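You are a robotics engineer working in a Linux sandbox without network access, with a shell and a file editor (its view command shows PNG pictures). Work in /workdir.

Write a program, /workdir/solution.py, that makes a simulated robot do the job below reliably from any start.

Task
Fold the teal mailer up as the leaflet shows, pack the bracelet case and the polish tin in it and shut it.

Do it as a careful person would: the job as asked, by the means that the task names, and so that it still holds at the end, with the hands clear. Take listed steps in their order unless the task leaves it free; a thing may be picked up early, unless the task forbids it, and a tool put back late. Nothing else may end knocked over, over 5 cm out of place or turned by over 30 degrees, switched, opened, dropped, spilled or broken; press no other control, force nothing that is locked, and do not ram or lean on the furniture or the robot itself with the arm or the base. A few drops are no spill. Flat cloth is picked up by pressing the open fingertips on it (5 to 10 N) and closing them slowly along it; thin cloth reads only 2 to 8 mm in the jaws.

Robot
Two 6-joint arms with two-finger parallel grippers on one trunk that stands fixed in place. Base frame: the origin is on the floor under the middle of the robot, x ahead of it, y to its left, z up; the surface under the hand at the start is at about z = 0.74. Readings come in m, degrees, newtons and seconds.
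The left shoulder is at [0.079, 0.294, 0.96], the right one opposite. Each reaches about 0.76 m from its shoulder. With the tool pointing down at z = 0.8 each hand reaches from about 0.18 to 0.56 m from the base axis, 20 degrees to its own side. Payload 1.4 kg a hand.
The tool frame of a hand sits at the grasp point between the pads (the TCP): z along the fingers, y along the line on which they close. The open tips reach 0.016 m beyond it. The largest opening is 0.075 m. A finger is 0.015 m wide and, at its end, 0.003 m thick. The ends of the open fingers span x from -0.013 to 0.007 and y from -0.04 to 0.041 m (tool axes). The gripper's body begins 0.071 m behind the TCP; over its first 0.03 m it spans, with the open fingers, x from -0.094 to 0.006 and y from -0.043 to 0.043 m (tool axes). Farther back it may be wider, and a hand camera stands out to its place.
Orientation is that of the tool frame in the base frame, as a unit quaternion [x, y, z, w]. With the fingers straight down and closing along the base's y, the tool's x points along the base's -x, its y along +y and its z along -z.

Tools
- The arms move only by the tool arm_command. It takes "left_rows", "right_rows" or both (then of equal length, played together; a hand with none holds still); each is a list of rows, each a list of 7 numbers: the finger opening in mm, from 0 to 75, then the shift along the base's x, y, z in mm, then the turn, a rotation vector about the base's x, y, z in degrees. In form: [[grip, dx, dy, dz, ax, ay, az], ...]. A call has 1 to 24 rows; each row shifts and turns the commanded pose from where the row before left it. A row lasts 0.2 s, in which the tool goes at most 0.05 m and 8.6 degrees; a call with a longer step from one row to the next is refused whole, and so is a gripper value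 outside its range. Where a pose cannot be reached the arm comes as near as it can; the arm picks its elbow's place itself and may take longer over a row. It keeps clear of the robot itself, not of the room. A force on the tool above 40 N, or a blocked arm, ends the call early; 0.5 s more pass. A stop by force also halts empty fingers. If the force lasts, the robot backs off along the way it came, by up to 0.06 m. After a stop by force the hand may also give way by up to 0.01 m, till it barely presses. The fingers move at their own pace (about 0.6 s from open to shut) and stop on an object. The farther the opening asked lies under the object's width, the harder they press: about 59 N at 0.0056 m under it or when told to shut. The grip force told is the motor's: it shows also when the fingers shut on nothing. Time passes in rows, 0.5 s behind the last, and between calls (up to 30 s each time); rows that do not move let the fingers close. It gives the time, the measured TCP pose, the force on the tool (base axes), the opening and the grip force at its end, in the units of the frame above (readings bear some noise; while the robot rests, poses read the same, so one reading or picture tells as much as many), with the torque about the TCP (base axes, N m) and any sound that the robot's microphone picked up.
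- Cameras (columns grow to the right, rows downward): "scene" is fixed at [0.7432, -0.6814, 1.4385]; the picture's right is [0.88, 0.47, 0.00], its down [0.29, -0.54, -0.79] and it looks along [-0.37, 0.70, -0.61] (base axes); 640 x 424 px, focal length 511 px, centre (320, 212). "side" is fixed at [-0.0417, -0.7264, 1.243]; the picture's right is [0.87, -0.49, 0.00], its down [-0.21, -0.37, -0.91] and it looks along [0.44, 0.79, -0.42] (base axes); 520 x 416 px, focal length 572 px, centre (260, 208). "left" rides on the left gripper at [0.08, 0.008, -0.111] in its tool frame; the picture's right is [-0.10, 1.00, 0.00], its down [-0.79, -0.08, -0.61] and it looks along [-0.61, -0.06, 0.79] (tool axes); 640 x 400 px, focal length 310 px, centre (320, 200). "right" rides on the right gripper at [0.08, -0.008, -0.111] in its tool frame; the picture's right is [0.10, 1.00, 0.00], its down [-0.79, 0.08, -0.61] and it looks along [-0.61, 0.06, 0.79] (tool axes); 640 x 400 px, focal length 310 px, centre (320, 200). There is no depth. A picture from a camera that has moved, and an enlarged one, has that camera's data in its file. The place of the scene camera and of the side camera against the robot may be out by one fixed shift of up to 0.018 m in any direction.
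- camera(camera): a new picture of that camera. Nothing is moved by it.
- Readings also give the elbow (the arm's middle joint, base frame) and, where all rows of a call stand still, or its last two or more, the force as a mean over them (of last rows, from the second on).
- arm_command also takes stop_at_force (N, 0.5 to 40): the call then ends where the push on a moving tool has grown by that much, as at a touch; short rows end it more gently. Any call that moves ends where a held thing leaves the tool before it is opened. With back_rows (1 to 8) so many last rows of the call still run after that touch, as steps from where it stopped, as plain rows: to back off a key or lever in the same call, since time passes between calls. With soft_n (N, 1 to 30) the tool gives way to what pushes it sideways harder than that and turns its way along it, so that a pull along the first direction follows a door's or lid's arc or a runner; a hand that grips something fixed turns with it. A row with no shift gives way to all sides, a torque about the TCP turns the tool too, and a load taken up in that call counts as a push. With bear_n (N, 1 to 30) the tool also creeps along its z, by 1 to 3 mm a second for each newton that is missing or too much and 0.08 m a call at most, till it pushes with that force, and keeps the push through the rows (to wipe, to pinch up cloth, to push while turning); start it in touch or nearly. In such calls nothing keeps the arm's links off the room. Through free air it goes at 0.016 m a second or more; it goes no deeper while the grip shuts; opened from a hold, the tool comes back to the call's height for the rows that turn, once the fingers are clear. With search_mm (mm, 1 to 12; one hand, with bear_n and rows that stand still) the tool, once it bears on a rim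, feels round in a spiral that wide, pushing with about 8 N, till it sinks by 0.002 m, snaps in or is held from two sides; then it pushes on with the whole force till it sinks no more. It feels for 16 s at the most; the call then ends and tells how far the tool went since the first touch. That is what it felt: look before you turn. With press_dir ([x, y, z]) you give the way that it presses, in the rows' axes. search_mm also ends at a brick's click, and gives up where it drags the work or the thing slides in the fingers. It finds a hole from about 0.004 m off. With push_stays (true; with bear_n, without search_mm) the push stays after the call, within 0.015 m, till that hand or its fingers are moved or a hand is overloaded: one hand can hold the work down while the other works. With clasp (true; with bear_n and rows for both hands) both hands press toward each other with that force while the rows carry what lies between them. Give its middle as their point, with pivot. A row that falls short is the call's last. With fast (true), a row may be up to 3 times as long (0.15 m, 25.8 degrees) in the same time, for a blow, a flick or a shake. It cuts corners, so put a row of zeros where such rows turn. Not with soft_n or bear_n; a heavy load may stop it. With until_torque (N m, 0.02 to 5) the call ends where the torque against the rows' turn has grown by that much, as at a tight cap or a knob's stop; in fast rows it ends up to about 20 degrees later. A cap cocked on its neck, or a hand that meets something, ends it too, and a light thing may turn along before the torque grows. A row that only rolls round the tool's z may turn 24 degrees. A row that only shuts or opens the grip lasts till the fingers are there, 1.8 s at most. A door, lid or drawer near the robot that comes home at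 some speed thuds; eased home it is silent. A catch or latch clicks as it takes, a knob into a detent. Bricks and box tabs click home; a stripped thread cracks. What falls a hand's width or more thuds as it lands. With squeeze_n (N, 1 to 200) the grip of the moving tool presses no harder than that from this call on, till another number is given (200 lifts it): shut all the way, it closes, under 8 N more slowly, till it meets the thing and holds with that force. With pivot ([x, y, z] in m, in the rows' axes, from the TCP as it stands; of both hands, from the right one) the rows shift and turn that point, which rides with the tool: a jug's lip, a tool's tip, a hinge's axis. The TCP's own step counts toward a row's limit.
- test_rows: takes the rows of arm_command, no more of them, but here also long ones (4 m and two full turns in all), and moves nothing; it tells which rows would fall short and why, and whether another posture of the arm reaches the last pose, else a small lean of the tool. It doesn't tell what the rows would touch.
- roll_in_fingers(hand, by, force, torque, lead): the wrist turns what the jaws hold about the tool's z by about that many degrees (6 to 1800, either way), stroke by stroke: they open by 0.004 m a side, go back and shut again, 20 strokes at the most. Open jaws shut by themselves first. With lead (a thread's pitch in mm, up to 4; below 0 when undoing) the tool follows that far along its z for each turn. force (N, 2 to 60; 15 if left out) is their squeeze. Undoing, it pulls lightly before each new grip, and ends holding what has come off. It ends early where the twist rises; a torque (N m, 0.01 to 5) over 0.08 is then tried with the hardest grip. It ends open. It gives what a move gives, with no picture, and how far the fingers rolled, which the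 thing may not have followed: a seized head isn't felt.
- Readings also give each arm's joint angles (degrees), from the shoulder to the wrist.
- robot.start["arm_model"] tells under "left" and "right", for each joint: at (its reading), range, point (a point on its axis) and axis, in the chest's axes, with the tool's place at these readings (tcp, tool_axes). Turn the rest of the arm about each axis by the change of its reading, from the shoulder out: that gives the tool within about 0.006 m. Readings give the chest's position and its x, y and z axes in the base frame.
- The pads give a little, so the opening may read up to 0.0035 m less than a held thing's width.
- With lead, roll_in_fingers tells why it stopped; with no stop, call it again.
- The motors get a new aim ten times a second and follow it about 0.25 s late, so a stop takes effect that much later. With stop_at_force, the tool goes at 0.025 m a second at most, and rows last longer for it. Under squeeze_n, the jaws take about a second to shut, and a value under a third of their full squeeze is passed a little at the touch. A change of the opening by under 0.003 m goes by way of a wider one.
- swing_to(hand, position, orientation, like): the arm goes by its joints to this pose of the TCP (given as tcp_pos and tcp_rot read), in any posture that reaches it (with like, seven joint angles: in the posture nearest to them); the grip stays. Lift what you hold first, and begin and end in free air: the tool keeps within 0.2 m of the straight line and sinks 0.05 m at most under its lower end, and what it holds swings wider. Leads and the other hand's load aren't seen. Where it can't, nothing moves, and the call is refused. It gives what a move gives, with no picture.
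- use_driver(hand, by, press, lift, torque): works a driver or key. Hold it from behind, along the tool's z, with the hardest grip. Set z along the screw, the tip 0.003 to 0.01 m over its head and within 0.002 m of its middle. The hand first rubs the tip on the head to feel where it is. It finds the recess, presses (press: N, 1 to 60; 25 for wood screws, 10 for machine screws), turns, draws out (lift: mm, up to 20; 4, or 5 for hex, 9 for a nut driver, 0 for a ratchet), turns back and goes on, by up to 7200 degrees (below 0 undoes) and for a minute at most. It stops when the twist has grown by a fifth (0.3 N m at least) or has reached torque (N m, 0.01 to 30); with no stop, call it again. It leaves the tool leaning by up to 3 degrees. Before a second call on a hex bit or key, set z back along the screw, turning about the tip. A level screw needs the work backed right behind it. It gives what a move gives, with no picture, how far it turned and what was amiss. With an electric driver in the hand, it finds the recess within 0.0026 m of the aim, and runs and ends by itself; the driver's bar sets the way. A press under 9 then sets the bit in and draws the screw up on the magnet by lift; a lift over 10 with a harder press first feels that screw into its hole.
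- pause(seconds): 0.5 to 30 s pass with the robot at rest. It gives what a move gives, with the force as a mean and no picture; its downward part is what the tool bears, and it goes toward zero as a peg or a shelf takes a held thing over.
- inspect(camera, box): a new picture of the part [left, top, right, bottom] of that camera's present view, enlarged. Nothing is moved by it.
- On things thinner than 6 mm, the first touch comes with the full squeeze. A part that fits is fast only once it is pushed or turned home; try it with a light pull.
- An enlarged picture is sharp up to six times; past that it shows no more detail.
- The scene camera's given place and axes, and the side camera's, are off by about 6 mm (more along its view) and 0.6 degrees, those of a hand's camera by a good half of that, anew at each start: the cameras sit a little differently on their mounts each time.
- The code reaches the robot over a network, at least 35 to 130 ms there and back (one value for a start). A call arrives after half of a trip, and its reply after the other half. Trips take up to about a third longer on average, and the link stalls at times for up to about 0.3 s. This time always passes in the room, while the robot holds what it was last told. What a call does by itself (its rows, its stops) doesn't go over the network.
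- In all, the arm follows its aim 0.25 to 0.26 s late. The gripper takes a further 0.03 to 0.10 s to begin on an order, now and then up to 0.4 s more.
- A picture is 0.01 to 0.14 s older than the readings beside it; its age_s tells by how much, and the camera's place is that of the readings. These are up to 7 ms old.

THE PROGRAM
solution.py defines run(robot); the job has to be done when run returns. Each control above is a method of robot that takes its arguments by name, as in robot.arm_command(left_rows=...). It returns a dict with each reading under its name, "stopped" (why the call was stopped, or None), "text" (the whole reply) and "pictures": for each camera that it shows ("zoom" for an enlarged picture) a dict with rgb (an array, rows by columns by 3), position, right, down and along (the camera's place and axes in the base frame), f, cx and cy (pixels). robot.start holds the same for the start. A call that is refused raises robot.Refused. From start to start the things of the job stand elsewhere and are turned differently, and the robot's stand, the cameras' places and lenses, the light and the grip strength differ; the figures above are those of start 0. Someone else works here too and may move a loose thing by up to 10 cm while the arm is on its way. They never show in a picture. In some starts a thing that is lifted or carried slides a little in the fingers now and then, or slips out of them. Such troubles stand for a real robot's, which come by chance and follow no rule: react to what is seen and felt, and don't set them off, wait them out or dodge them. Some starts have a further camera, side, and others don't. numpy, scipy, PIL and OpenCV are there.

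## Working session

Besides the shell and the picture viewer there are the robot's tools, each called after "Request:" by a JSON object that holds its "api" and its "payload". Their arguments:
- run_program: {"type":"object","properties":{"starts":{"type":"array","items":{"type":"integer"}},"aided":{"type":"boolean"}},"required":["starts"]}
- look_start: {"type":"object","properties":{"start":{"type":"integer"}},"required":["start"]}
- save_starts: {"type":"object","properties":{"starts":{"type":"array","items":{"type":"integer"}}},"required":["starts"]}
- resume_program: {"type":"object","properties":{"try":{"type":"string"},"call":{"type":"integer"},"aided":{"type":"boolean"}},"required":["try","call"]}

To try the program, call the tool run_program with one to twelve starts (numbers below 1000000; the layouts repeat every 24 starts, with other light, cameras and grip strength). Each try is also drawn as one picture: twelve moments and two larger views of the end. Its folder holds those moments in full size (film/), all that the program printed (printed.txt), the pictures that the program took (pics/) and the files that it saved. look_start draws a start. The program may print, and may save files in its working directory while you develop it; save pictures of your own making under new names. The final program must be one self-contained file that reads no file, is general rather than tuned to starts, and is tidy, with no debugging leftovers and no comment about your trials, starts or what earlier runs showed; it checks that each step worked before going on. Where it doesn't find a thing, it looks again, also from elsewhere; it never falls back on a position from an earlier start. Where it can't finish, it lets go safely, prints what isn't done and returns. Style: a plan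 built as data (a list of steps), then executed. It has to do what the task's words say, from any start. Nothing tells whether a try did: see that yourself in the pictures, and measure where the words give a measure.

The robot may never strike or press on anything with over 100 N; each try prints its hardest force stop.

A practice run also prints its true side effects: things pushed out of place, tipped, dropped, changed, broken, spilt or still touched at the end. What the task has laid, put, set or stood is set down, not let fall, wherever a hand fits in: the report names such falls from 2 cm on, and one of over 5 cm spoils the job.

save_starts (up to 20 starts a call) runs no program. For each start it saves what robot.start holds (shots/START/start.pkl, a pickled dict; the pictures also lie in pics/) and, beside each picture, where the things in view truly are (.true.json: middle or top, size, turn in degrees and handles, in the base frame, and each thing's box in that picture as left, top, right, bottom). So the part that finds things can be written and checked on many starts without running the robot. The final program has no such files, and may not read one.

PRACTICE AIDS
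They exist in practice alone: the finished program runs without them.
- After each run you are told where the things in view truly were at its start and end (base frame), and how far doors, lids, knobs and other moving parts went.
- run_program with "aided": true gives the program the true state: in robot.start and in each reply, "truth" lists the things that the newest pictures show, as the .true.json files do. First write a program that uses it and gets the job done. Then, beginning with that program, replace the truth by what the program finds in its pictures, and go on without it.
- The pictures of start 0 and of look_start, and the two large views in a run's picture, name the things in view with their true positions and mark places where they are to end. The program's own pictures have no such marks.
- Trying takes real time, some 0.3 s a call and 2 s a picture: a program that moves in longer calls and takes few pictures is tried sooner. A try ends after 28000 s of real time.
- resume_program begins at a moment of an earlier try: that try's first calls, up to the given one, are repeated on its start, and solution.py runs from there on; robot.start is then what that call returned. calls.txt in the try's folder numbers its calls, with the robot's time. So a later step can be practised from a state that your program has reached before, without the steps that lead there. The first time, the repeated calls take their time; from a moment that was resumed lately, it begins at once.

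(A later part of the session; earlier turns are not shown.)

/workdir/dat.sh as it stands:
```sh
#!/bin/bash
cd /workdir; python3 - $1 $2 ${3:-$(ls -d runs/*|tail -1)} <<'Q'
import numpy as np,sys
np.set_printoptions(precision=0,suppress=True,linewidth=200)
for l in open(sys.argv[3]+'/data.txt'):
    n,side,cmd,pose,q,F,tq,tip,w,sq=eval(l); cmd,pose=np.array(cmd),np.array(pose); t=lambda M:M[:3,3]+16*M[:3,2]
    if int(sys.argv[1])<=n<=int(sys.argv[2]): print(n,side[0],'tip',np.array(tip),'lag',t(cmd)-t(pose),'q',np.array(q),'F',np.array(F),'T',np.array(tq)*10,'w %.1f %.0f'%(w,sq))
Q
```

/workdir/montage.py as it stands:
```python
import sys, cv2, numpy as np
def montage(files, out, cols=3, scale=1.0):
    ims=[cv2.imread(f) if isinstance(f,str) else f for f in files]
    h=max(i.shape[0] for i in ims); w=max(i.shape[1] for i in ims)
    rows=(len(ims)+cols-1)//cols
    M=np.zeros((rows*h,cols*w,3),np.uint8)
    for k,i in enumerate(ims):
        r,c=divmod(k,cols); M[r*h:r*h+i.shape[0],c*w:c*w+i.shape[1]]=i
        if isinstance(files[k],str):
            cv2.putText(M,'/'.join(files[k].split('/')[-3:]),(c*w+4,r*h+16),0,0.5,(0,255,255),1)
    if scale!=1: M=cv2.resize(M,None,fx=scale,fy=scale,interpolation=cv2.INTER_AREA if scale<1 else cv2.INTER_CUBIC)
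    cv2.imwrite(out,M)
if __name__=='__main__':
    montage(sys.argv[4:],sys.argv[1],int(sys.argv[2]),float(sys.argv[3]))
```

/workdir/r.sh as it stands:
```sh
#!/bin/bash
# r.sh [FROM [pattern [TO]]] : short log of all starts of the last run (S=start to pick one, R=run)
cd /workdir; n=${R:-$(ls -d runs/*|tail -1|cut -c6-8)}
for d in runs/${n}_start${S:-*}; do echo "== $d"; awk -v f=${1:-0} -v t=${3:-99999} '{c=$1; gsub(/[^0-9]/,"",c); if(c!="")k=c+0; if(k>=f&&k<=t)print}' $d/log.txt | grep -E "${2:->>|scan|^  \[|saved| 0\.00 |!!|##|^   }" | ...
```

Request:
{"api": "run_program", "payload": {"starts": [5,22,12,1,6], "aided": true}}

```text
start 5: the program ran to its end; ended at 458 s after 341 calls; force stops 0; side effects: none; picture: runs/067_start5/film.png
truly, at the start (base frame, m): teal mailer middle [0.37, 0.046, 0.741], turned -3.0 degrees; bracelet case middle [0.614, 0.385, 0.748], turned 66.0 degrees; teal mailer inside top [0.37, 0.047, 0.742], turned -3.0 degrees; polish tin middle [0.549, -0.308, 0.748], turned 100.0 degrees; teal mailer back wall middle [0.374, 0.139, 0.741], turned to -0.0 degrees (shut 90.0, open 0.0); teal mailer lid middle [0.378, 0.228, 0.741], turned to 0.0 degrees (shut 90.0, open 0.0); teal mailer left back ear middle [0.26, 0.143, 0.741], turned to 0.0 degrees (shut 90.0, open 0.0); teal mailer left lid wing middle [0.275, 0.237, 0.741], turned to 0.0 degrees (shut 90.0, open 0.0); teal mailer right back ear middle [0.488, 0.132, 0.741], turned to 0.0 degrees (shut 90.0, open 0.0); teal mailer right lid wing middle [0.482, 0.227, 0.741], turned to 0.0 degrees (shut 90.0, open 0.0); teal mailer lid flap middle [0.382, 0.314, 0.741], turned to -0.0 degrees (shut 90.0, open 0.0); teal mailer left side middle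 [0.256, 0.051, 0.741], turned to -0.0 degrees (shut 90.0, open 0.0); teal mailer right side middle [0.484, 0.041, 0.741], turned to -0.0 degrees (shut 90.0, open 0.0); teal mailer front wall middle [0.366, -0.047, 0.741], turned to -0.0 degrees (shut 90.0, open 0.0); teal mailer left front ear middle [0.252, -0.04, 0.741], turned to -0.0 degrees (shut 90.0, open 0.0); teal mailer wall top middle [0.364, -0.078, 0.741], turned to -0.0 degrees (shut 90.0, open 0.0)
truly, at the end (base frame, m): teal mailer middle [0.394, 0.096, 0.741], turned 1.0 degrees; bracelet case middle [0.385, -0.45, 0.748], turned 1.0 degrees; teal mailer inside top [0.394, 0.097, 0.742], turned 1.0 degrees; polish tin middle [0.382, -0.352, 0.748], turned 110.0 degrees; teal mailer inner wall middle [0.397, -0.058, 0.753], turned to -0.5 degrees (shut 90.0, open 0.0); teal mailer wall top middle [0.396, -0.027, 0.749], turned to -0.8 degrees (shut 90.0, open 0.0); teal mailer front wall middle [0.396, 0.003, 0.745], turned to 8.2 degrees (shut 90.0, open 0.0); teal mailer right front ear middle [0.46, 0.035, 0.776], turned to 89.4 degrees (shut 90.0, open 0.0); teal mailer left front ear middle [0.336, 0.032, 0.771], turned to 87.9 degrees (shut 90.0, open 0.0); teal mailer lid flap middle [0.389, 0.364, 0.741], turned to 0.4 degrees (shut 90.0, open 0.0); teal mailer lid middle [0.39, 0.279, 0.741], turned to -0.0 degrees (shut 90.0, open 0.0); teal mailer left lid wing middle [0.286, 0.28, 0.741], turned to 0.5 degrees (shut 90.0, open 0.0); teal mailer left side middle [0.306, 0.094, 0.77], turned to 85.8 degrees (shut 90.0, open 0.0); teal mailer right side middle [0.487, 0.098, 0.769], turned to 75.3 degrees (shut 90.0, open 0.0); teal mailer left back ear middle [0.334, 0.158, 0.771],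 turned to 88.7 degrees (shut 90.0, open 0.0); teal mailer back wall middle [0.392, 0.189, 0.741], turned to 0.0 degrees (shut 90.0, open 0.0)
truly, parts that move: teal mailer back wall turns from 90 (shut) to 0 (open) degrees: -0 at the start, -2.1 to 13.8 on the way, 0 at the end; teal mailer lid turns from 90 (shut) to 0 (open) degrees: 0 at the start, -0.3 to 5.8 on the way, -0 at the end; teal mailer left back ear turns from 90 (shut) to 0 (open) degrees: 0 at the start, -7.5 to 151.4 on the way, 88.7 at the end; teal mailer left lid wing turns from 90 (shut) to 0 (open) degrees: 0 at the start, 0 to 0.6 on the way, 0.5 at the end; teal mailer right back ear turns from 90 (shut) to 0 (open) degrees: 0 at the start, -2.9 to 153.7 on the way, 90.1 at the end; teal mailer right lid wing turns from 90 (shut) to 0 (open) degrees: 0 at the start, 0 to 8.8 on the way, 1.2 at the end; teal mailer lid flap turns from 90 (shut) to 0 (open) degrees: -0 at the start, -0 to 0.5 on the way, 0.4 at the end; teal mailer left side turns from 90 (shut) to 0 (open) degrees: -0 at the start, -0 to 144.4 on the way, 85.8 at the end
FAILED 11 roll the front wall over the ears it did not take

start 22: the program ran to its end; ended at 434 s after 305 calls; force stops 0; side effects: none; picture: runs/067_start22/film.png
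truly, at the start (base frame, m): teal mailer middle [0.39, -0.061, 0.741], turned -179.0 degrees; bracelet case middle [0.285, 0.264, 0.748], turned -115.0 degrees; teal mailer inside top [0.39, -0.062, 0.742], turned -179.0 degrees; polish tin middle [0.242, -0.418, 0.748], turned 7.0 degrees; teal mailer right lid wing middle [0.288, -0.248, 0.741], turned to 0.0 degrees (shut 90.0, open 0.0); teal mailer right front ear middle [0.275, 0.03, 0.741], turned to -0.0 degrees (shut 90.0, open 0.0); teal mailer lid middle [0.392, -0.243, 0.741], turned to -0.0 degrees (shut 90.0, open 0.0); teal mailer wall top middle [0.389, 0.063, 0.741], turned to -0.0 degrees (shut 90.0, open 0.0); teal mailer inner wall middle [0.388, 0.094, 0.741], turned to -0.0 degrees (shut 90.0, open 0.0); teal mailer front wall middle [0.389, 0.033, 0.741], turned to -0.0 degrees (shut 90.0, open 0.0); teal mailer back wall middle [0.391, -0.154, 0.741], turned to -0.0 degrees (shut 90.0, open 0.0); teal mailer right back ear middle [0.276, -0.153, 0.741], turned to 0.0 degrees (shut 90.0, open 0.0); teal mailer lid flap middle [0.392, -0.329, 0.741], turned to -0.0 degrees (shut 90.0, open 0.0); teal mailer right side middle [0.275, -0.062, 0.741], turned to -0.0 degrees (shut 90.0, open 0.0); teal mailer left lid wing middle [0.495, -0.246, 0.741], turned to 0.0 degrees (shut 90.0, open 0.0); teal mailer left back ear middle [0.505, -0.151, 0.741], turned to 0.0 degrees (shut 90.0, open 0.0)
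truly, at the end (base frame, m): teal mailer middle [0.385, -0.002, 0.741], turned -180.0 degrees; bracelet case middle [0.387, 0.359, 0.748], turned -180.0 degrees; teal mailer inside top [0.385, -0.003, 0.742], turned -180.0 degrees; polish tin middle [0.383, 0.441, 0.748], turned 85.0 degrees; teal mailer front wall middle [0.385, 0.091, 0.746], turned to 10.0 degrees (shut 90.0, open 0.0); teal mailer right front ear middle [0.327, 0.061, 0.77], turned to 89.0 degrees (shut 90.0, open 0.0); teal mailer left front ear middle [0.448, 0.06, 0.775], turned to 90.5 degrees (shut 90.0, open 0.0); teal mailer wall top middle [0.385, 0.121, 0.751], turned to 0.7 degrees (shut 90.0, open 0.0); teal mailer inner wall middle [0.385, 0.151, 0.757], turned to 0.8 degrees (shut 90.0, open 0.0); teal mailer right side middle [0.298, -0.002, 0.77], turned to 88.0 degrees (shut 90.0, open 0.0); teal mailer left side middle [0.477, -0.002, 0.769], turned to 77.6 degrees (shut 90.0, open 0.0); teal mailer right back ear middle [0.328, -0.064, 0.77], turned to 89.5 degrees (shut 90.0, open 0.0); teal mailer left back ear middle [0.449, -0.064, 0.775], turned to 89.6 degrees (shut 90.0, open 0.0); teal mailer lid flap middle [0.386, -0.27, 0.741], turned to 0.4 degrees (shut 90.0, open 0.0); teal mailer back wall middle [0.385, -0.095, 0.741], turned to -0.0 degrees (shut 90.0, open 0.0); teal mailer lid middle [0.386, -0.185, 0.741], turned to 0.0 degrees (shut 90.0, open 0.0)
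truly, parts that move: teal mailer right lid wing turns from 90 (shut) to 0 (open) degrees: 0 at the start, 0 to 0.6 on the way, 0.5 at the end; teal mailer right front ear turns from 90 (shut) to 0 (open) degrees: -0 at the start, -17.4 to 157.7 on the way, 89 at the end; teal mailer lid turns from 90 (shut) to 0 (open) degrees: -0 at the start, -0.1 to 4.3 on the way, 0 at the end; teal mailer wall top turns from 90 (shut) to 0 (open) degrees: -0 at the start, -0.4 to 3.7 on the way, 0.7 at the end; teal mailer inner wall turns from 90 (shut) to 0 (open) degrees: -0 at the start, -0 to 2.8 on the way, 0.8 at the end; teal mailer front wall turns from 90 (shut) to 0 (open) degrees: -0 at the start, -0.2 to 38.6 on the way, 10 at the end; teal mailer back wall turns from 90 (shut) to 0 (open) degrees: -0 at the start, -2 to 12.3 on the way, -0 at the end; teal mailer right back ear turns from 90 (shut) to 0 (open) degrees: 0 at the start, -17.7 to 153.2 on the way, 89.5 at the end
FAILED 11 roll the front wall over the ears it did not take

start 12: the program ran to its end; ended at 137 s after 128 calls; force stops 0; side effects: none; picture: runs/067_start12/film.png
truly, at the start (base frame, m): teal mailer middle [0.465, -0.106, 0.741], turned -22.0 degrees; bracelet case middle [0.559, 0.333, 0.748], turned -121.0 degrees; teal mailer inside top [0.466, -0.105, 0.742], turned -22.0 degrees; polish tin middle [0.396, -0.386, 0.748], turned -83.0 degrees; teal mailer left front ear middle [0.325, -0.147, 0.741], turned to -0.0 degrees (shut 90.0, open 0.0); teal mailer wall top middle [0.418, -0.221, 0.741], turned to -0.0 degrees (shut 90.0, open 0.0); teal mailer front wall middle [0.43, -0.192, 0.741], turned to -0.0 degrees (shut 90.0, open 0.0);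 teal mailer inner wall middle [0.407, -0.249, 0.741], turned to -0.0 degrees (shut 90.0, open 0.0); teal mailer left side middle [0.359, -0.062, 0.741], turned to -0.0 degrees (shut 90.0, open 0.0); teal mailer right front ear middle [0.537, -0.234, 0.741], turned to -0.0 degrees (shut 90.0, open 0.0); teal mailer left back ear middle [0.394, 0.022, 0.741], turned to 0.0 degrees (shut 90.0, open 0.0); teal mailer back wall middle [0.501, -0.019, 0.741], turned to -0.0 degrees (shut 90.0, open 0.0); teal mailer right side middle [0.571, -0.149, 0.741], turned to -0.0 degrees (shut 90.0, open 0.0); teal mailer right back ear middle [0.606, -0.064, 0.741], turned to 0.0 degrees (shut 90.0, open 0.0); teal mailer left lid wing middle [0.439, 0.106, 0.741], turned to 0.0 degrees (shut 90.0, open 0.0); teal mailer lid middle [0.534, 0.063, 0.741], turned to -0.0 degrees (shut 90.0, open 0.0)
truly, at the end (base frame, m): teal mailer middle [0.404, -0.043, 0.741], turned -11.0 degrees; bracelet case middle [0.493, -0.454, 0.748], turned -179.0 degrees; teal mailer inside top [0.405, -0.041, 0.742], turned -11.0 degrees; polish tin middle [0.396, -0.386, 0.748], turned -83.0 degrees; teal mailer inner wall middle [0.375, -0.194, 0.742], turned to 0.0 degrees (shut 90.0, open 0.0); teal mailer lid flap middle [0.455, 0.221, 0.741], turned to 0.4 degrees (shut 90.0, open 0.0); teal mailer wall top middle [0.381, -0.164, 0.741], turned to 1.0 degrees (shut 90.0, open 0.0); teal mailer left lid wing middle [0.338, 0.16, 0.741], turned to 0.3 degrees (shut 90.0, open 0.0); teal mailer front wall middle [0.387, -0.134, 0.741], turned to 0.0 degrees (shut 90.0, open 0.0); teal mailer lid middle [0.439, 0.137, 0.741], turned to 0.0 degrees (shut 90.0, open 0.0); teal mailer left front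 ear middle [0.275, -0.111, 0.741], turned to 0.2 degrees (shut 90.0, open 0.0); teal mailer right front ear middle [0.499, -0.154, 0.741], turned to 0.3 degrees (shut 90.0, open 0.0); teal mailer left back ear middle [0.31, 0.069, 0.741], turned to 0.1 degrees (shut 90.0, open 0.0); teal mailer right lid wing middle [0.542, 0.121, 0.741], turned to 0.3 degrees (shut 90.0, open 0.0); teal mailer back wall middle [0.422, 0.049, 0.741], turned to -0.0 degrees (shut 90.0, open 0.0); teal mailer left side middle [0.292, -0.021, 0.741], turned to 0.1 degrees (shut 90.0, open 0.0)
truly, parts that move: teal mailer left front ear turns from 90 (shut) to 0 (open) degrees: -0 at the start, -0 to 0.2 on the way, 0.2 at the end; teal mailer wall top turns from 90 (shut) to 0 (open) degrees: -0 at the start, -0 to 1 on the way, 1 at the end; teal mailer front wall turns from 90 (shut) to 0 (open) degrees: -0 at the start, -0.1 to -0 on the way, 0 at the end; teal mailer inner wall turns from 90 (shut) to 0 (open) degrees: -0 at the start, -0 to -0 on the way, 0 at the end; teal mailer left side turns from 90 (shut) to 0 (open) degrees: -0 at the start, -0.1 to 0.1 on the way, 0.1 at the end; teal mailer right front ear turns from 90 (shut) to 0 (open) degrees: -0 at the start, -0 to 0.3 on the way, 0.3 at the end; teal mailer left back ear turns from 90 (shut) to 0 (open) degrees: 0 at the start, 0 to 0.2 on the way, 0.1 at the end; teal mailer back wall turns from 90 (shut) to 0 (open) degrees: -0 at the start, -0.2 to -0 on the way, -0 at the end
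FAILED 2 square the blank it did not take

start 1: the program ran to its end; ended at 175 s after 155 calls; force stops 0; side effects: none; picture: runs/067_start1/film.png
truly, at the start (base frame, m): teal mailer middle [0.475, -0.143, 0.741], turned 146.0 degrees; bracelet case middle [0.651, 0.157, 0.748], turned -69.0 degrees; teal mailer inside top [0.474, -0.144, 0.742], turned 146.0 degrees; polish tin middle [0.382, -0.392, 0.75], turned 131.0 degrees; teal mailer right lid wing middle [0.285, -0.24, 0.741], turned to 0.0 degrees (shut 90.0, open 0.0); teal mailer lid middle [0.374, -0.295, 0.741], turned to -0.0 degrees (shut 90.0, open 0.0); teal mailer right back ear middle [0.329, -0.156, 0.741], turned to 0.0 degrees (shut 90.0, open 0.0); teal mailer back wall middle [0.423, -0.22, 0.741], turned to 0.0 degrees (shut 90.0, open 0.0); teal mailer lid flap middle [0.326, -0.366, 0.741], turned to -0.0 degrees (shut 90.0, open 0.0); teal mailer right side middle [0.379, -0.079, 0.741], turned to -0.0 degrees (shut 90.0, open 0.0); teal mailer left lid wing middle [0.458, -0.355, 0.741], turned to 0.0 degrees (shut 90.0, open 0.0); teal mailer left back ear middle [0.519, -0.282, 0.741], turned to 0.0 degrees (shut 90.0, open 0.0); teal mailer left side middle [0.57, -0.206, 0.741], turned to 0.0 degrees (shut 90.0, open 0.0); teal mailer right front ear middle [0.43, -0.003, 0.741], turned to -0.0 degrees (shut 90.0, open 0.0); teal mailer front wall middle [0.526, -0.065, 0.741], turned to -0.0 degrees (shut 90.0, open 0.0); teal mailer wall top middle [0.543, -0.039, 0.741], turned to -0.0 degrees (shut 90.0, open 0.0)
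truly, at the end (base frame, m): teal mailer middle [0.411, 0.034, 0.741], turned 177.0 degrees; bracelet case middle [0.412, 0.353, 0.748], turned -1.0 degrees; teal mailer inside top [0.411, 0.033, 0.742], turned 177.0 degrees; polish tin middle [0.401, 0.433, 0.748], turned -166.0 degrees; teal mailer lid flap middle [0.397, -0.233, 0.741], turned to 0.4 degrees (shut 90.0, open 0.0); teal mailer inner wall middle [0.419, 0.189, 0.741], turned to -0.0 degrees (shut 90.0, open 0.0); teal mailer wall top middle [0.417, 0.158, 0.741], turned to 0.6 degrees (shut 90.0, open 0.0); teal mailer right lid wing middle [0.297, -0.146, 0.741], turned to 1.1 degrees (shut 90.0, open 0.0); teal mailer lid middle [0.401, -0.148, 0.741], turned to 0.0 degrees (shut 90.0, open 0.0); teal mailer right front ear middle [0.301, 0.132, 0.741], turned to 0.1 degrees (shut 90.0, open 0.0); teal mailer front wall middle [0.415, 0.127, 0.741], turned to -0.0 degrees (shut 90.0, open 0.0); teal mailer left lid wing middle [0.505, -0.157, 0.741], turned to 0.7 degrees (shut 90.0, open 0.0); teal mailer left front ear middle [0.529, 0.12, 0.741], turned to 0.1 degrees (shut 90.0, open 0.0); teal mailer back wall middle [0.406, -0.059, 0.741], turned to -0.0 degrees (shut 90.0, open 0.0); teal mailer right back ear middle [0.292, -0.051, 0.741], turned to 0.1 degrees (shut 90.0, open 0.0); teal mailer right side middle [0.296, 0.04, 0.741], turned to 0.1 degrees (shut 90.0, open 0.0)
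truly, parts that move: teal mailer right lid wing turns from 90 (shut) to 0 (open) degrees: 0 at the start, 0 to 1.1 on the way, 1.1 at the end; teal mailer lid turns from 90 (shut) to 0 (open) degrees: -0 at the start, -0 to 0.1 on the way, 0 at the end; teal mailer right back ear turns from 90 (shut) to 0 (open) degrees: 0 at the start, 0 to 0.1 on the way, 0.1 at the end; teal mailer back wall turns from 90 (shut) to 0 (open) degrees: 0 at the start, -0.1 to 0 on the way, -0 at the end; teal mailer lid flap turns from 90 (shut) to 0 (open) degrees: -0 at the start, -0 to 0.5 on the way, 0.4 at the end; teal mailer right side turns from 90 (shut) to 0 (open) degrees: -0 at the start, -0 to 0.1 on the way, 0.1 at the end; teal mailer left lid wing turns from 90 (shut) to 0 (open) degrees: 0 at the start, 0 to 0.7 on the way, 0.7 at the end; teal mailer left back ear turns from 90 (shut) to 0 (open) degrees: 0 at the start, 0 to 0.1 on the way, 0.1 at the end
FAILED 2 square the blank it did not take

start 6: the program ran to its end; ended at 145 s after 130 calls; force stops 0; side effects: none; picture: runs/067_start6/film.png
truly, at the start (base frame, m): teal mailer middle [0.503, 0.014, 0.741], turned 158.0 degrees; bracelet case middle [0.576, 0.343, 0.748], turned 15.0 degrees; teal mailer inside top [0.503, 0.013, 0.742], turned 158.0 degrees; polish tin middle [0.442, -0.44, 0.748], turned -177.0 degrees; teal mailer right lid wing middle [0.336, -0.119, 0.741], turned to 0.0 degrees (shut 90.0, open 0.0); teal mailer lid flap middle [0.401, -0.234, 0.741], turned to -0.0 degrees (shut 90.0, open 0.0); teal mailer lid middle [0.434, -0.155, 0.741], turned to -0.0 degrees (shut 90.0, open 0.0); teal mailer right back ear middle [0.363, -0.027, 0.741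], turned to 0.0 degrees (shut 90.0, open 0.0); teal mailer back wall middle [0.468, -0.072, 0.741], turned to -0.0 degrees (shut 90.0, open 0.0); teal mailer left lid wing middle [0.528, -0.198, 0.741], turned to 0.0 degrees (shut 90.0, open 0.0); teal mailer right side middle [0.397, 0.058, 0.741], turned to -0.0 degrees (shut 90.0, open 0.0); teal mailer left back ear middle [0.574, -0.114, 0.741], turned to 0.0 degrees (shut 90.0, open 0.0); teal mailer right front ear middle [0.432, 0.142, 0.741], turned to -0.0 degrees (shut 90.0, open 0.0); teal mailer left side middle [0.609, -0.03, 0.741], turned to -0.0 degrees (shut 90.0, open 0.0); teal mailer front wall middle [0.539, 0.1, 0.741], turned to -0.0 degrees (shut 90.0, open 0.0)
truly, at the end (base frame, m): teal mailer middle [0.455, 0.034, 0.741], turned 171.0 degrees; bracelet case middle [0.576, 0.343, 0.748], turned 15.0 degrees; teal mailer inside top [0.455, 0.032, 0.742], turned 171.0 degrees; polish tin middle [0.402, 0.349, 0.748], turned -119.0 degrees; teal mailer lid flap middle [0.415, -0.231, 0.741], turned to 0.1 degrees (shut 90.0, open 0.0); teal mailer right front ear middle [0.356, 0.141, 0.741], turned to 0.1 degrees (shut 90.0, open 0.0); teal mailer inner wall middle [0.479, 0.186, 0.741], turned to 0.1 degrees (shut 90.0, open 0.0); teal mailer right lid wing middle [0.325, -0.135, 0.741], turned to 0.2 degrees (shut 90.0, open 0.0); teal mailer lid middle [0.428, -0.147, 0.741], turned to 0.0 degrees (shut 90.0, open 0.0); teal mailer wall top middle [0.474, 0.156, 0.741], turned to 0.5 degrees (shut 90.0, open 0.0); teal mailer front wall middle [0.47, 0.126, 0.741], turned to 0.0 degrees (shut 90.0, open 0.0); teal mailer left lid wing middle [0.53, -0.166, 0.741], turned to 0.1 degrees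 (shut 90.0, open 0.0); teal mailer right side middle [0.342, 0.051, 0.741], turned to 0.1 degrees (shut 90.0, open 0.0); teal mailer back wall middle [0.441, -0.059, 0.741], turned to -0.0 degrees (shut 90.0, open 0.0); teal mailer right back ear middle [0.329, -0.04, 0.741], turned to 0.1 degrees (shut 90.0, open 0.0); teal mailer left front ear middle [0.582, 0.107, 0.741], turned to 0.0 degrees (shut 90.0, open 0.0)
truly, parts that move: teal mailer right lid wing turns from 90 (shut) to 0 (open) degrees: 0 at the start, 0 to 0.2 on the way, 0.2 at the end; teal mailer lid flap turns from 90 (shut) to 0 (open) degrees: -0 at the start, -0 to 0.1 on the way, 0.1 at the end; teal mailer lid turns from 90 (shut) to 0 (open) degrees: -0 at the start, -0 to 0.1 on the way, 0 at the end; teal mailer right back ear turns from 90 (shut) to 0 (open) degrees: 0 at the start, 0 to 0.1 on the way, 0.1 at the end; teal mailer back wall turns from 90 (shut) to 0 (open) degrees: -0 at the start, -0.1 to -0 on the way, -0 at the end; teal mailer left lid wing turns from 90 (shut) to 0 (open) degrees: 0 at the start, 0 to 0.1 on the way, 0.1 at the end; teal mailer right side turns from 90 (shut) to 0 (open) degrees: -0 at the start, -0 to 0.2 on the way, 0.1 at the end; teal mailer left back ear turns from 90 (shut) to 0 (open) degrees: 0 at the start, 0 to 0 on the way, 0 at the end
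FAILED 2 square the blank it did not take
```

```bash
cd /workdir; for s in 12 6 1; do S=$s ./r.sh 0 '.' | sed -n '/## 2/,$p' | cut -c1-110 | head -14; grep -E "scene" runs/067_start$s/log.txt | tail -4; done; n=$(grep -B1 "## 2" runs/067_start6/log.txt | head -1 | cut -d' ' -f2); ./dat.sh $n $((n+13)) runs/067_start6
```

```text
## 2 square the blank t=65
74 right 0.82
76 left 0.88
85 scene 0.00
86 side 0.83
88 right 0.93
90 left 0.94
99 scene 0.00
100 side 0.93
102 right 0.89
104 left 0.91
113 scene 0.00
114 side 0.93
116 right 0.86
85 scene 0.00 B[-15. 411. -47.] err[ 15. -21.  12.]
99 scene 0.00 B[-13. 408. -45.] err[ 13. -18.  10.]
113 scene 0.00 B[-12. 406. -44.] err[ 12. -16.   9.]
127 scene 0.00 B[-11. 404. -43.] err[ 11. -14.   8.]
## 2 square the blank t=68
74 left 0.93
76 right 0.89
85 scene 0.00
86 side 0.00
 search 0.5 [-18 478 36]
88 scene 1.00
90 left 0.93
92 right 0.90
101 scene 0.00
102 side 0.00
 search 0.5 [-12 466 40]
104 scene 1.00
106 left 0.93
101 scene 0.00 B[-13. 470.  30.] err[ 13. -43.   5.]
104 scene 1.00 B[-13. 470.  30.] err[ 0. -5.  6.]
117 scene 0.98 B[-10. 460.  33.] err[ 0. -6.  6.]
130 scene 0.93 B[ -9. 455.  34.] err[ 1. -7.  5.]
## 2 square the blank t=100
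102 left 0.93
104 right 0.93
113 scene 0.00
114 side 0.00
 search 0.5 [-12 438 0]
116 scene 0.92
118 left 0.94
120 right 0.91
129 scene 0.88
131 left 0.94
133 right 0.94
142 scene 0.90
144 left 0.94
116 scene 0.92 B[-13. 447.   2.] err[-0. -7.  1.]
129 scene 0.88 B[ -6. 425.  30.] err[ 0. -8.  1.]
142 scene 0.90 B[ -4. 416.  33.] err[ 0. -8.  1.]
155 scene 0.90 B[ -3. 411.  34.] err[ 1. -9.  1.]
73 l tip [  -3. -104.   82.] lag [-3.  2. -2.] q [22. 56. 55. 52. 90.  2.] F [-10.   4.  -1.] T [ 0. -0.  0.] w 0.3 38
75 r tip [  1. 180.  81.] lag [ 1.  0. -1.] q [20. 31. 99. 36. 87. -2.] F [-4. -2. -0.] T [0. 0. 0.] w 0.2 38
77 l tip [  -4. -104.   12.] lag [-3.  2. -4.] q [22. 61. 60. 41. 90.  2.] F [-8.  3.  2.] T [0. 0. 1.] w 0.3 38
77 r tip [ -3. 177.  12.] lag [-4. -2. -4.] q [ 21.  40. 102.  24.  87.  -1.] F [ 4.  2. -1.] T [0. 1. 0.] w 0.2 39
78 l tip [  -4. -104.    2.] lag [ -4.   3. -18.] q [22. 62. 61. 40. 90.  2.] F [ 4. -2.  6.] T [1. 1. 0.] w 0.3 38
78 r tip [ -2. 177.   5.] lag [ -4.  -2. -22.] q [ 21.  41. 102.  23.  87.  -1.] F [-4.  0. 12.] T [-0.  0. -0.] w 0.2 38
79 l tip [ 68. -89.   4.] lag [-43.  12. -22.] q [ 24.  40. 104.  10.  92.   4.] F [ 6. -3.  2.] T [ 0. -0.  0.] w 0.3 38
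79 r tip [ -1. 175.   5.] lag [ -7.  -2. -22.] q [ 21.  40. 103.  22.  87.  -1.] F [-6. -4. 12.] T [-0.  1.  1.] w 0.2 38
80 l tip [113. -81.   3.] lag [-41.  14. -21.] q [ 26.  33. 117.   3.  92.   6.] F [ 6. -0.  2.] T [ 0. -0. -1.] w 0.3 38
80 r tip [ -1. 175.   6.] lag [-14.  -6. -22.] q [ 21.  39. 105.  19.  87.  -1.] F [-2. -0. 10.] T [-1.  0.  0.] w 0.2 39
81 l tip [113. -82.   2.] lag [-39.  15. -20.] q [ 25.  33. 117.   3.  92.   6.] F [ 3. -2.  4.] T [ 0. -1.  0.] w 0.3 38
81 r tip [ -1. 175.   6.] lag [-21.  -9. -22.] q [ 21.  38. 107.  17.  87.  -1.] F [ 1. -1. 11.] T [-0.  0.  0.] w 0.2 39
82 l tip [113. -84.   5.] lag [ 0. -0. -0.] q [ 25.  38. 106.  19.  91.   5.] F [-3.  1. -2.] T [ 0. -0.  0.] w 0.3 38
82 r tip [  2. 177.  11.] lag [-3. -2. -6.] q [ 21.  39. 104.  22.  87.  -1.] F [-3. -1.  2.] T [ 0. -0.  0.] w 0.2 39
83 l tip [114. -84.  94.] lag [ 1. -1.  7.] q [25. 28. 98. 36. 91.  5.] F [-1. -0. -2.] T [-0. -1.  0.] w 0.3 38
83 r tip [  5. 180.  97.] lag [ 1. -0.  3.] q [21. 30. 96. 41. 87. -1.] F [-4. -2. -1.] T [ 1. -0.  1.] w 0.2 39
84 l tip [  90. -303.  166.] lag [3. 2. 3.] q [ -6.  12. 104.  62.  90.  -3.] F [ 3. -0. -0.] T [-0. -1.  1.] w 0.3 38
84 r tip [ 86. 375. 167.] lag [-0. -0.  2.] q [ -9.  16. 100.  66.  87.  -8.] F [-3.  1. -2.] T [ 0. -0. -0.] w 0.2 39
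```

```bash
cd /workdir; for s in 5 22; do S=$s ./r.sh 0 | sed -n '/## 3/,$p' | grep -v saved | cut -c1-120; done
```

```text
## 3 fold the near side up t=158
165 right 0.00
 scan ns 10.0 true 12.5 margin 0.1
 scan ns 7.5 true 12.5 margin 41.9
175 right 0.00
 scan ns 35.0 true 15.9 margin 0.0
 scan ns 12.5 true 15.9 margin 23.7
188 >> peak ns=144 nfe=-7 nbe=-8 F [ 6 -1 6] tip [ 21 -44 17] w 74.8
 scan ns 85.0 true 85.3 margin 38.7
## 4 fold the far side up t=221
205 >> hoisted ns=80 fs=41 bw=14 fw=9 nbe=-3 lid=6 tilt 41 F [ 4 -2 -1] tip [ 30 -36 140] w 1.3
 scan fs 22.5 true 20.6 margin 11.7
222 >> peak fs=140 ffe=-3 fbe=-3 F [-4 1 1] tip [-24 -38 19] w 75.1
 scan fs 80.0 true 82.3 margin 31.6
## 5 set the near side upright t=278
## 6 fold the near front ear in t=278
238 >> peak nfe=151 ns=71 F [-3 -1 3] tip [ 42 -15 7] w 31.7
 scan nfe 90.0 true 89.1 margin 14.8
## 7 fold the far front ear in t=308
252 >> peak ffe=154 fs=76 nfe=89 F [ 1 -2 1] tip [-46 -17 7] w 31.8
 scan ffe 92.5 true 90.9 margin 13.5
## 8 fold the near back ear in t=334
266 >> peak nbe=151 ns=78 F [-1 0 -1] tip [46 16 5] w 31.8
 scan nbe 92.5 true 89.6 margin 16.5
## 9 fold the far back ear in t=363
280 >> peak fbe=154 fs=76 F [2 3 2] tip [-45 17 8] w 32.0
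 scan fbe 95.0 true 91.0 margin 15.6
## 10 lift the front wall t=388
294 >> hoisted ns=92 fw=43 bw=-2 tilt 44 F [-0 1 0] tip [ 87 -47 57] w 1.3
 scan fw 47.5 true 20.8 margin 0.2
 scan fw 22.5 true 20.8 margin 36.0
## 11 roll the front wall over the ears t=413
 [300] left OOR would meet the other arm; short by 0.027 m and 7.0 degrees)
   (+8)
316 >> c88_20 fw=19 F [ 1 -2 0] tip [ -0 -58 102] w 0.0
318 >> c86_55 F [-2 1 -0] tip [ -2 -53 76] w 53.0
320 >> c84_85 F [-0 0 2] tip [ -2 -53 50] w 61.1
322 >> c62_50 F [ 4 0 -1] tip [ 0 -94 79] w 42.3
324 >> c80_72 F [-0 -0 2] tip [ -3 -60 64] w 58.0
326 >> c84_92 F [ 7 -2 2] tip [ -1 -51 42] w 60.7
330 >> c86_118 F [-3 -0 -2] tip [ -2 -50 23] w 50.0
332 >> c87_142 fw=8 tilt 1 F [ 2 -1 1] tip [ -3 -52 15] w 36.3
335 >> pinched iw=-1 wt=-1 fw=2 tilt 1 F [-2 1 -0] tip [ -1 -64 7] w 0.0
338 scene 0.00 fw=8/22~0
339 side 0.00 fw=8/22~0
 search 0.6 [ 0 394 100]
!! FAILED 11 roll the front wall over the ears it did not take
## 3 fold the near side up t=112
122 left 0.00
 scan ns 0.0 true 2.7 margin 26.8
132 left 0.00
 scan ns 15.0 true 16.0 margin 3.8
 scan ns 10.0 true 16.0 margin 12.9
142 left 0.00
 scan ns 15.0 true 19.6 margin 17.0
155 >> peak ns=149 nfe=-17 nbe=-18 F [ 3 -2 6] tip [ 15 -43 21] w 75.0
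 scan ns 87.5 true 87.8 margin 35.8
## 4 fold the far side up t=201
172 >> hoisted ns=78 fs=42 bw=12 fw=15 lid=4 tilt 42 F [ 3 -2 -2] tip [ 30 -36 141] w 1.0
 scan fs 22.5 true 20.8 margin 4.8
 scan fs 20.0 true 20.8 margin 32.1
190 >> peak fs=140 ffe=-3 fbe=-3 F [-3 1 2] tip [-21 -38 20] w 74.9
 scan fs 80.0 true 82.6 margin 32.0
## 5 set the near side upright t=259
## 6 fold the near front ear in t=259
205 >> peak nfe=155 ns=78 F [ 2 -1 1] tip [ 44 -13 10] w 31.5
 scan nfe 90.0 true 90.4 margin 15.8
## 7 fold the far front ear in t=284
219 >> peak ffe=153 fs=77 nfe=90 F [ 1 -1 2] tip [-45 -17 6] w 31.5
 scan ffe 92.5 true 90.4 margin 12.4
## 8 fold the near back ear in t=309
233 >> peak nbe=153 ns=78 F [-0 1 0] tip [46 15 7] w 32.1
 scan nbe 92.5 true 90.4 margin 18.4
## 9 fold the far back ear in t=338
247 >> peak fbe=153 F [0 1 2] tip [-46 15 8] w 32.3
 scan fbe 92.5 true 90.5 margin 13.7
## 10 lift the front wall t=364
261 >> hoisted ns=90 fw=39 wt=3 bw=-2 iw=2 tilt 44 F [1 0 2] tip [ 87 -47 60] w 1.2
 scan fw 5.0 true 18.1 margin 1.0
 scan fw 17.5 true 18.1 margin 43.3
## 11 roll the front wall over the ears t=388
 [267] right OOR would meet the other arm; short by 0.013 m and 3.0 degrees)
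   (+8)
283 >> c88_20 fw=16 F [ 5 -1 0] tip [ -0 -56 111] w 0.0
285 >> c86_55 F [2 0 2] tip [ -1 -53 80] w 53.0
287 >> c84_85 F [ 1 -0 0] tip [ -1 -52 53] w 62.2
289 >> c62_50 F [ 0 1 -2] tip [ -1 -91 87] w 41.6
291 >> c80_72 F [ 1 -1 1] tip [ 1 -57 68] w 58.5
293 >> c84_92 F [ 3 -2 0] tip [ 1 -52 45] w 60.7
297 >> c86_118 fw=12 F [ 3 -2 2] tip [ -3 -50 28] w 50.5
299 >> c87_142 F [ 2 -2 0] tip [ -3 -50 19] w 36.2
302 >> pinched fw=8 fs=77 F [-1 1 -0] tip [ -1 -63 12] w 0.0
!! FAILED 11 roll the front wall over the ears it did not take
```

```bash
cd /workdir; for d in runs/066_start0 runs/066_start13 runs/067_start5 runs/067_start22 runs/067_start12; do echo $d; sed -n '/## 2/,/## 3/p' $d/log.txt | grep -o "B\[[^]]*\]" | uniq | tr '\n' ' '; echo; n=$(grep -B1 "## 2" $d/log.txt | head -1 | cut -d' ' -f2); ./dat.sh $((n+6)) $((n+9)) $d | sed 's/ T \[.*//; s/\. */ /g; s/  */ /g'; done; python3 montage.py pics/m.png 4 0.55 runs/066_start{0,13}/pics/000_scene.png runs/067_start{5,22,1,6,12}/pics/000_scene.png runs/065_start8/film/*00*.png 2>&1 | tail -1
```

```text
runs/066_start0
B[ -9. 434.   8.] B[ -3. 392.  39.] B[ -2. 385.  39.] 
79 l tip [ -1 -104 1 ] lag [ -0 1 -17 ] q [25 45 94 27 88 -2 ] F [-4 2 8 ]
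79 r tip [ -1 177 3 ] lag [ -1 -3 -19 ] q [ 19 36 111 21 87 2 ] F [-4 -2 14 ]
80 l tip [ 35 -115 2 ] lag [-39 17 -18 ] q [ 26 34 117 7 88 -2 ] F [ 5 -1 3 ]
80 r tip [ 5 166 4 ] lag [-28 14 -18 ] q [ 23 34 115 16 94 6 ] F [-1 -6 10 ]
81 l tip [ 70 -127 3 ] lag [-45 17 -17 ] q [ 26 28 128 1 89 -2 ] F [ 4 -1 4 ]
81 r tip [ 24 146 4 ] lag [-40 8 -17 ] q [ 28 32 120 11 96 11 ] F [ 3 -3 8 ]
82 l tip [ 78 -128 3 ] lag [-43 15 -17 ] q [ 26 27 130 1 89 -2 ] F [3 0 4 ]
82 r tip [ 29 145 4 ] lag [-47 -2 -17 ] q [ 28 30 123 6 95 11 ] F [5 0 6 ]
runs/066_start13
B[-33. 458. 174.] B[ -2. 384.  59.] B[  0. 385.  44.] 
78 l tip [ -3 -107 2 ] lag [ -4 -0 -18 ] q [ 6 48 89 26 89 -10 ] F [-1 0 6 ]
78 r tip [ 2 180 4 ] lag [ 1 -1 -21 ] q [48 45 94 24 93 11 ] F [-7 -7 11 ]
79 l tip [16 45 4 ] lag [-38 -1 -21 ] q [ 27 32 118 6 98 11 ] F [2 2 6 ]
79 r tip [-107 272 3 ] lag [-15 -28 -20 ] q [ 28 33 118 7 84 -9 ] F [0 3 7 ]
80 l tip [34 77 4 ] lag [-43 15 -22 ] q [ 30 28 127 -0 97 14 ] F [ 5 -1 4 ]
80 r tip [-115 295 2 ] lag [-27 -32 -20 ] q [ 25 29 125 1 83 -12 ] F [4 5 4 ]
81 l tip [41 79 4 ] lag [-41 29 -21 ] q [ 30 26 130 -3 94 14 ] F [ 3 -3 4 ]
81 r tip [-114 302 3 ] lag [-32 -31 -20 ] q [ 25 28 128 -1 84 -12 ] F [4 4 3 ]
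runs/067_start5
B[ -3. 370.  44.] B[  0. 389. -25.] B[  0. 385. -30.] 
137 r tip [ 1 -102 4 ] lag [ 1 -3 -20 ] q [ 38 38 108 20 90 4 ] F [-4 -2 14 ]
137 l tip [ -0 179 3 ] lag [ -0 1 -19 ] q [ 14 27 127 10 88 -8 ] F [-5 2 16 ]
138 r tip [ -29 -143 4 ] lag [-13 -41 -20 ] q [ 28 34 116 10 81 -6 ] F [0 4 7 ]
138 l tip [-12 133 4 ] lag [ -9 -33 -20 ] q [ 25 32 119 15 100 2 ] F [-4 8 14 ]
139 r tip [ -35 -186 4 ] lag [-29 -40 -20 ] q [ 22 30 123 4 81 -12 ] F [2 5 6 ]
139 l tip [-15 89 5 ] lag [-18 -22 -21 ] q [ 31 33 116 14 99 8 ] F [-0 5 13 ]
140 r tip [ -31 -193 4 ] lag [-42 -31 -20 ] q [ 23 29 127 1 83 -12 ] F [3 3 4 ]
140 l tip [-15 87 5 ] lag [-26 -9 -21 ] q [ 30 32 119 11 98 8 ] F [ 2 2 12 ]
runs/067_start22
B[  0. 390. -58.] B[  1. 387.  26.] 
106 l tip [ -3 -104 4 ] lag [ -3 1 -20 ] q [39 43 97 26 94 4 ] F [-4 4 9 ]
106 r tip [ 1 179 2 ] lag [ 1 -1 -18 ] q [ 10 28 125 11 87 -4 ] F [-5 -1 16 ]
107 l tip [ -15 -172 3 ] lag [-22 31 -18 ] q [ 28 35 114 11 88 -7 ] F [ 0 -4 4 ]
107 r tip [ -7 111 4 ] lag [-15 28 -19 ] q [ 24 32 118 14 98 9 ] F [-3 -7 12 ]
108 l tip [ -4 -205 2 ] lag [-33 28 -17 ] q [ 25 31 122 6 88 -10 ] F [ 2 -4 4 ]
108 r tip [-0 72 4 ] lag [-22 18 -20 ] q [ 30 32 118 12 98 14 ] F [-0 -5 11 ]
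109 l tip [ -1 -207 2 ] lag [-40 24 -17 ] q [ 25 30 125 3 89 -9 ] F [ 5 -2 4 ]
109 r tip [ 0 70 5 ] lag [-29 6 -20 ] q [ 30 31 120 9 97 14 ] F [ 2 -2 11 ]
runs/067_start12
B[ -22.  467. -107.] B[-15. 411. -47.] B[-13. 408. -45.] B[-12. 406. -44.] B[-11. 404. -43.] 
78 r tip [ -3 -105 1 ] lag [ -3 1 -17 ] q [ 15 36 110 19 89 -5 ] F [-6 -2 13 ]
78 l tip [ -1 181 5 ] lag [ -1 -1 -21 ] q [26 58 70 29 89 -1 ] F [-8 3 6 ]
79 r tip [ 33 -64 3 ] lag [-32 10 -19 ] q [ 25 34 116 12 97 5 ] F [ 2 -2 6 ]
79 l tip [141 200 4 ] lag [-33 11 -19 ] q [ 25 31 126 -6 89 -2 ] F [ 2 -2 2 ]
80 r tip [ 64 -55 3 ] lag [-38 2 -19 ] q [ 29 30 122 7 97 9 ] F [ 3 -1 5 ]
80 l tip [173 199 4 ] lag [-35 11 -19 ] q [ 26 26 134 -10 90 -2 ] F [ 4 -1 2 ]
81 r tip [ 66 -56 3 ] lag [-43 -7 -18 ] q [ 29 29 124 4 96 9 ] F [ 4 -0 4 ]
81 l tip [175 199 3 ] lag [-36 10 -18 ] q [ 26 26 135 -10 90 -1 ] F [4 2 3 ]
```

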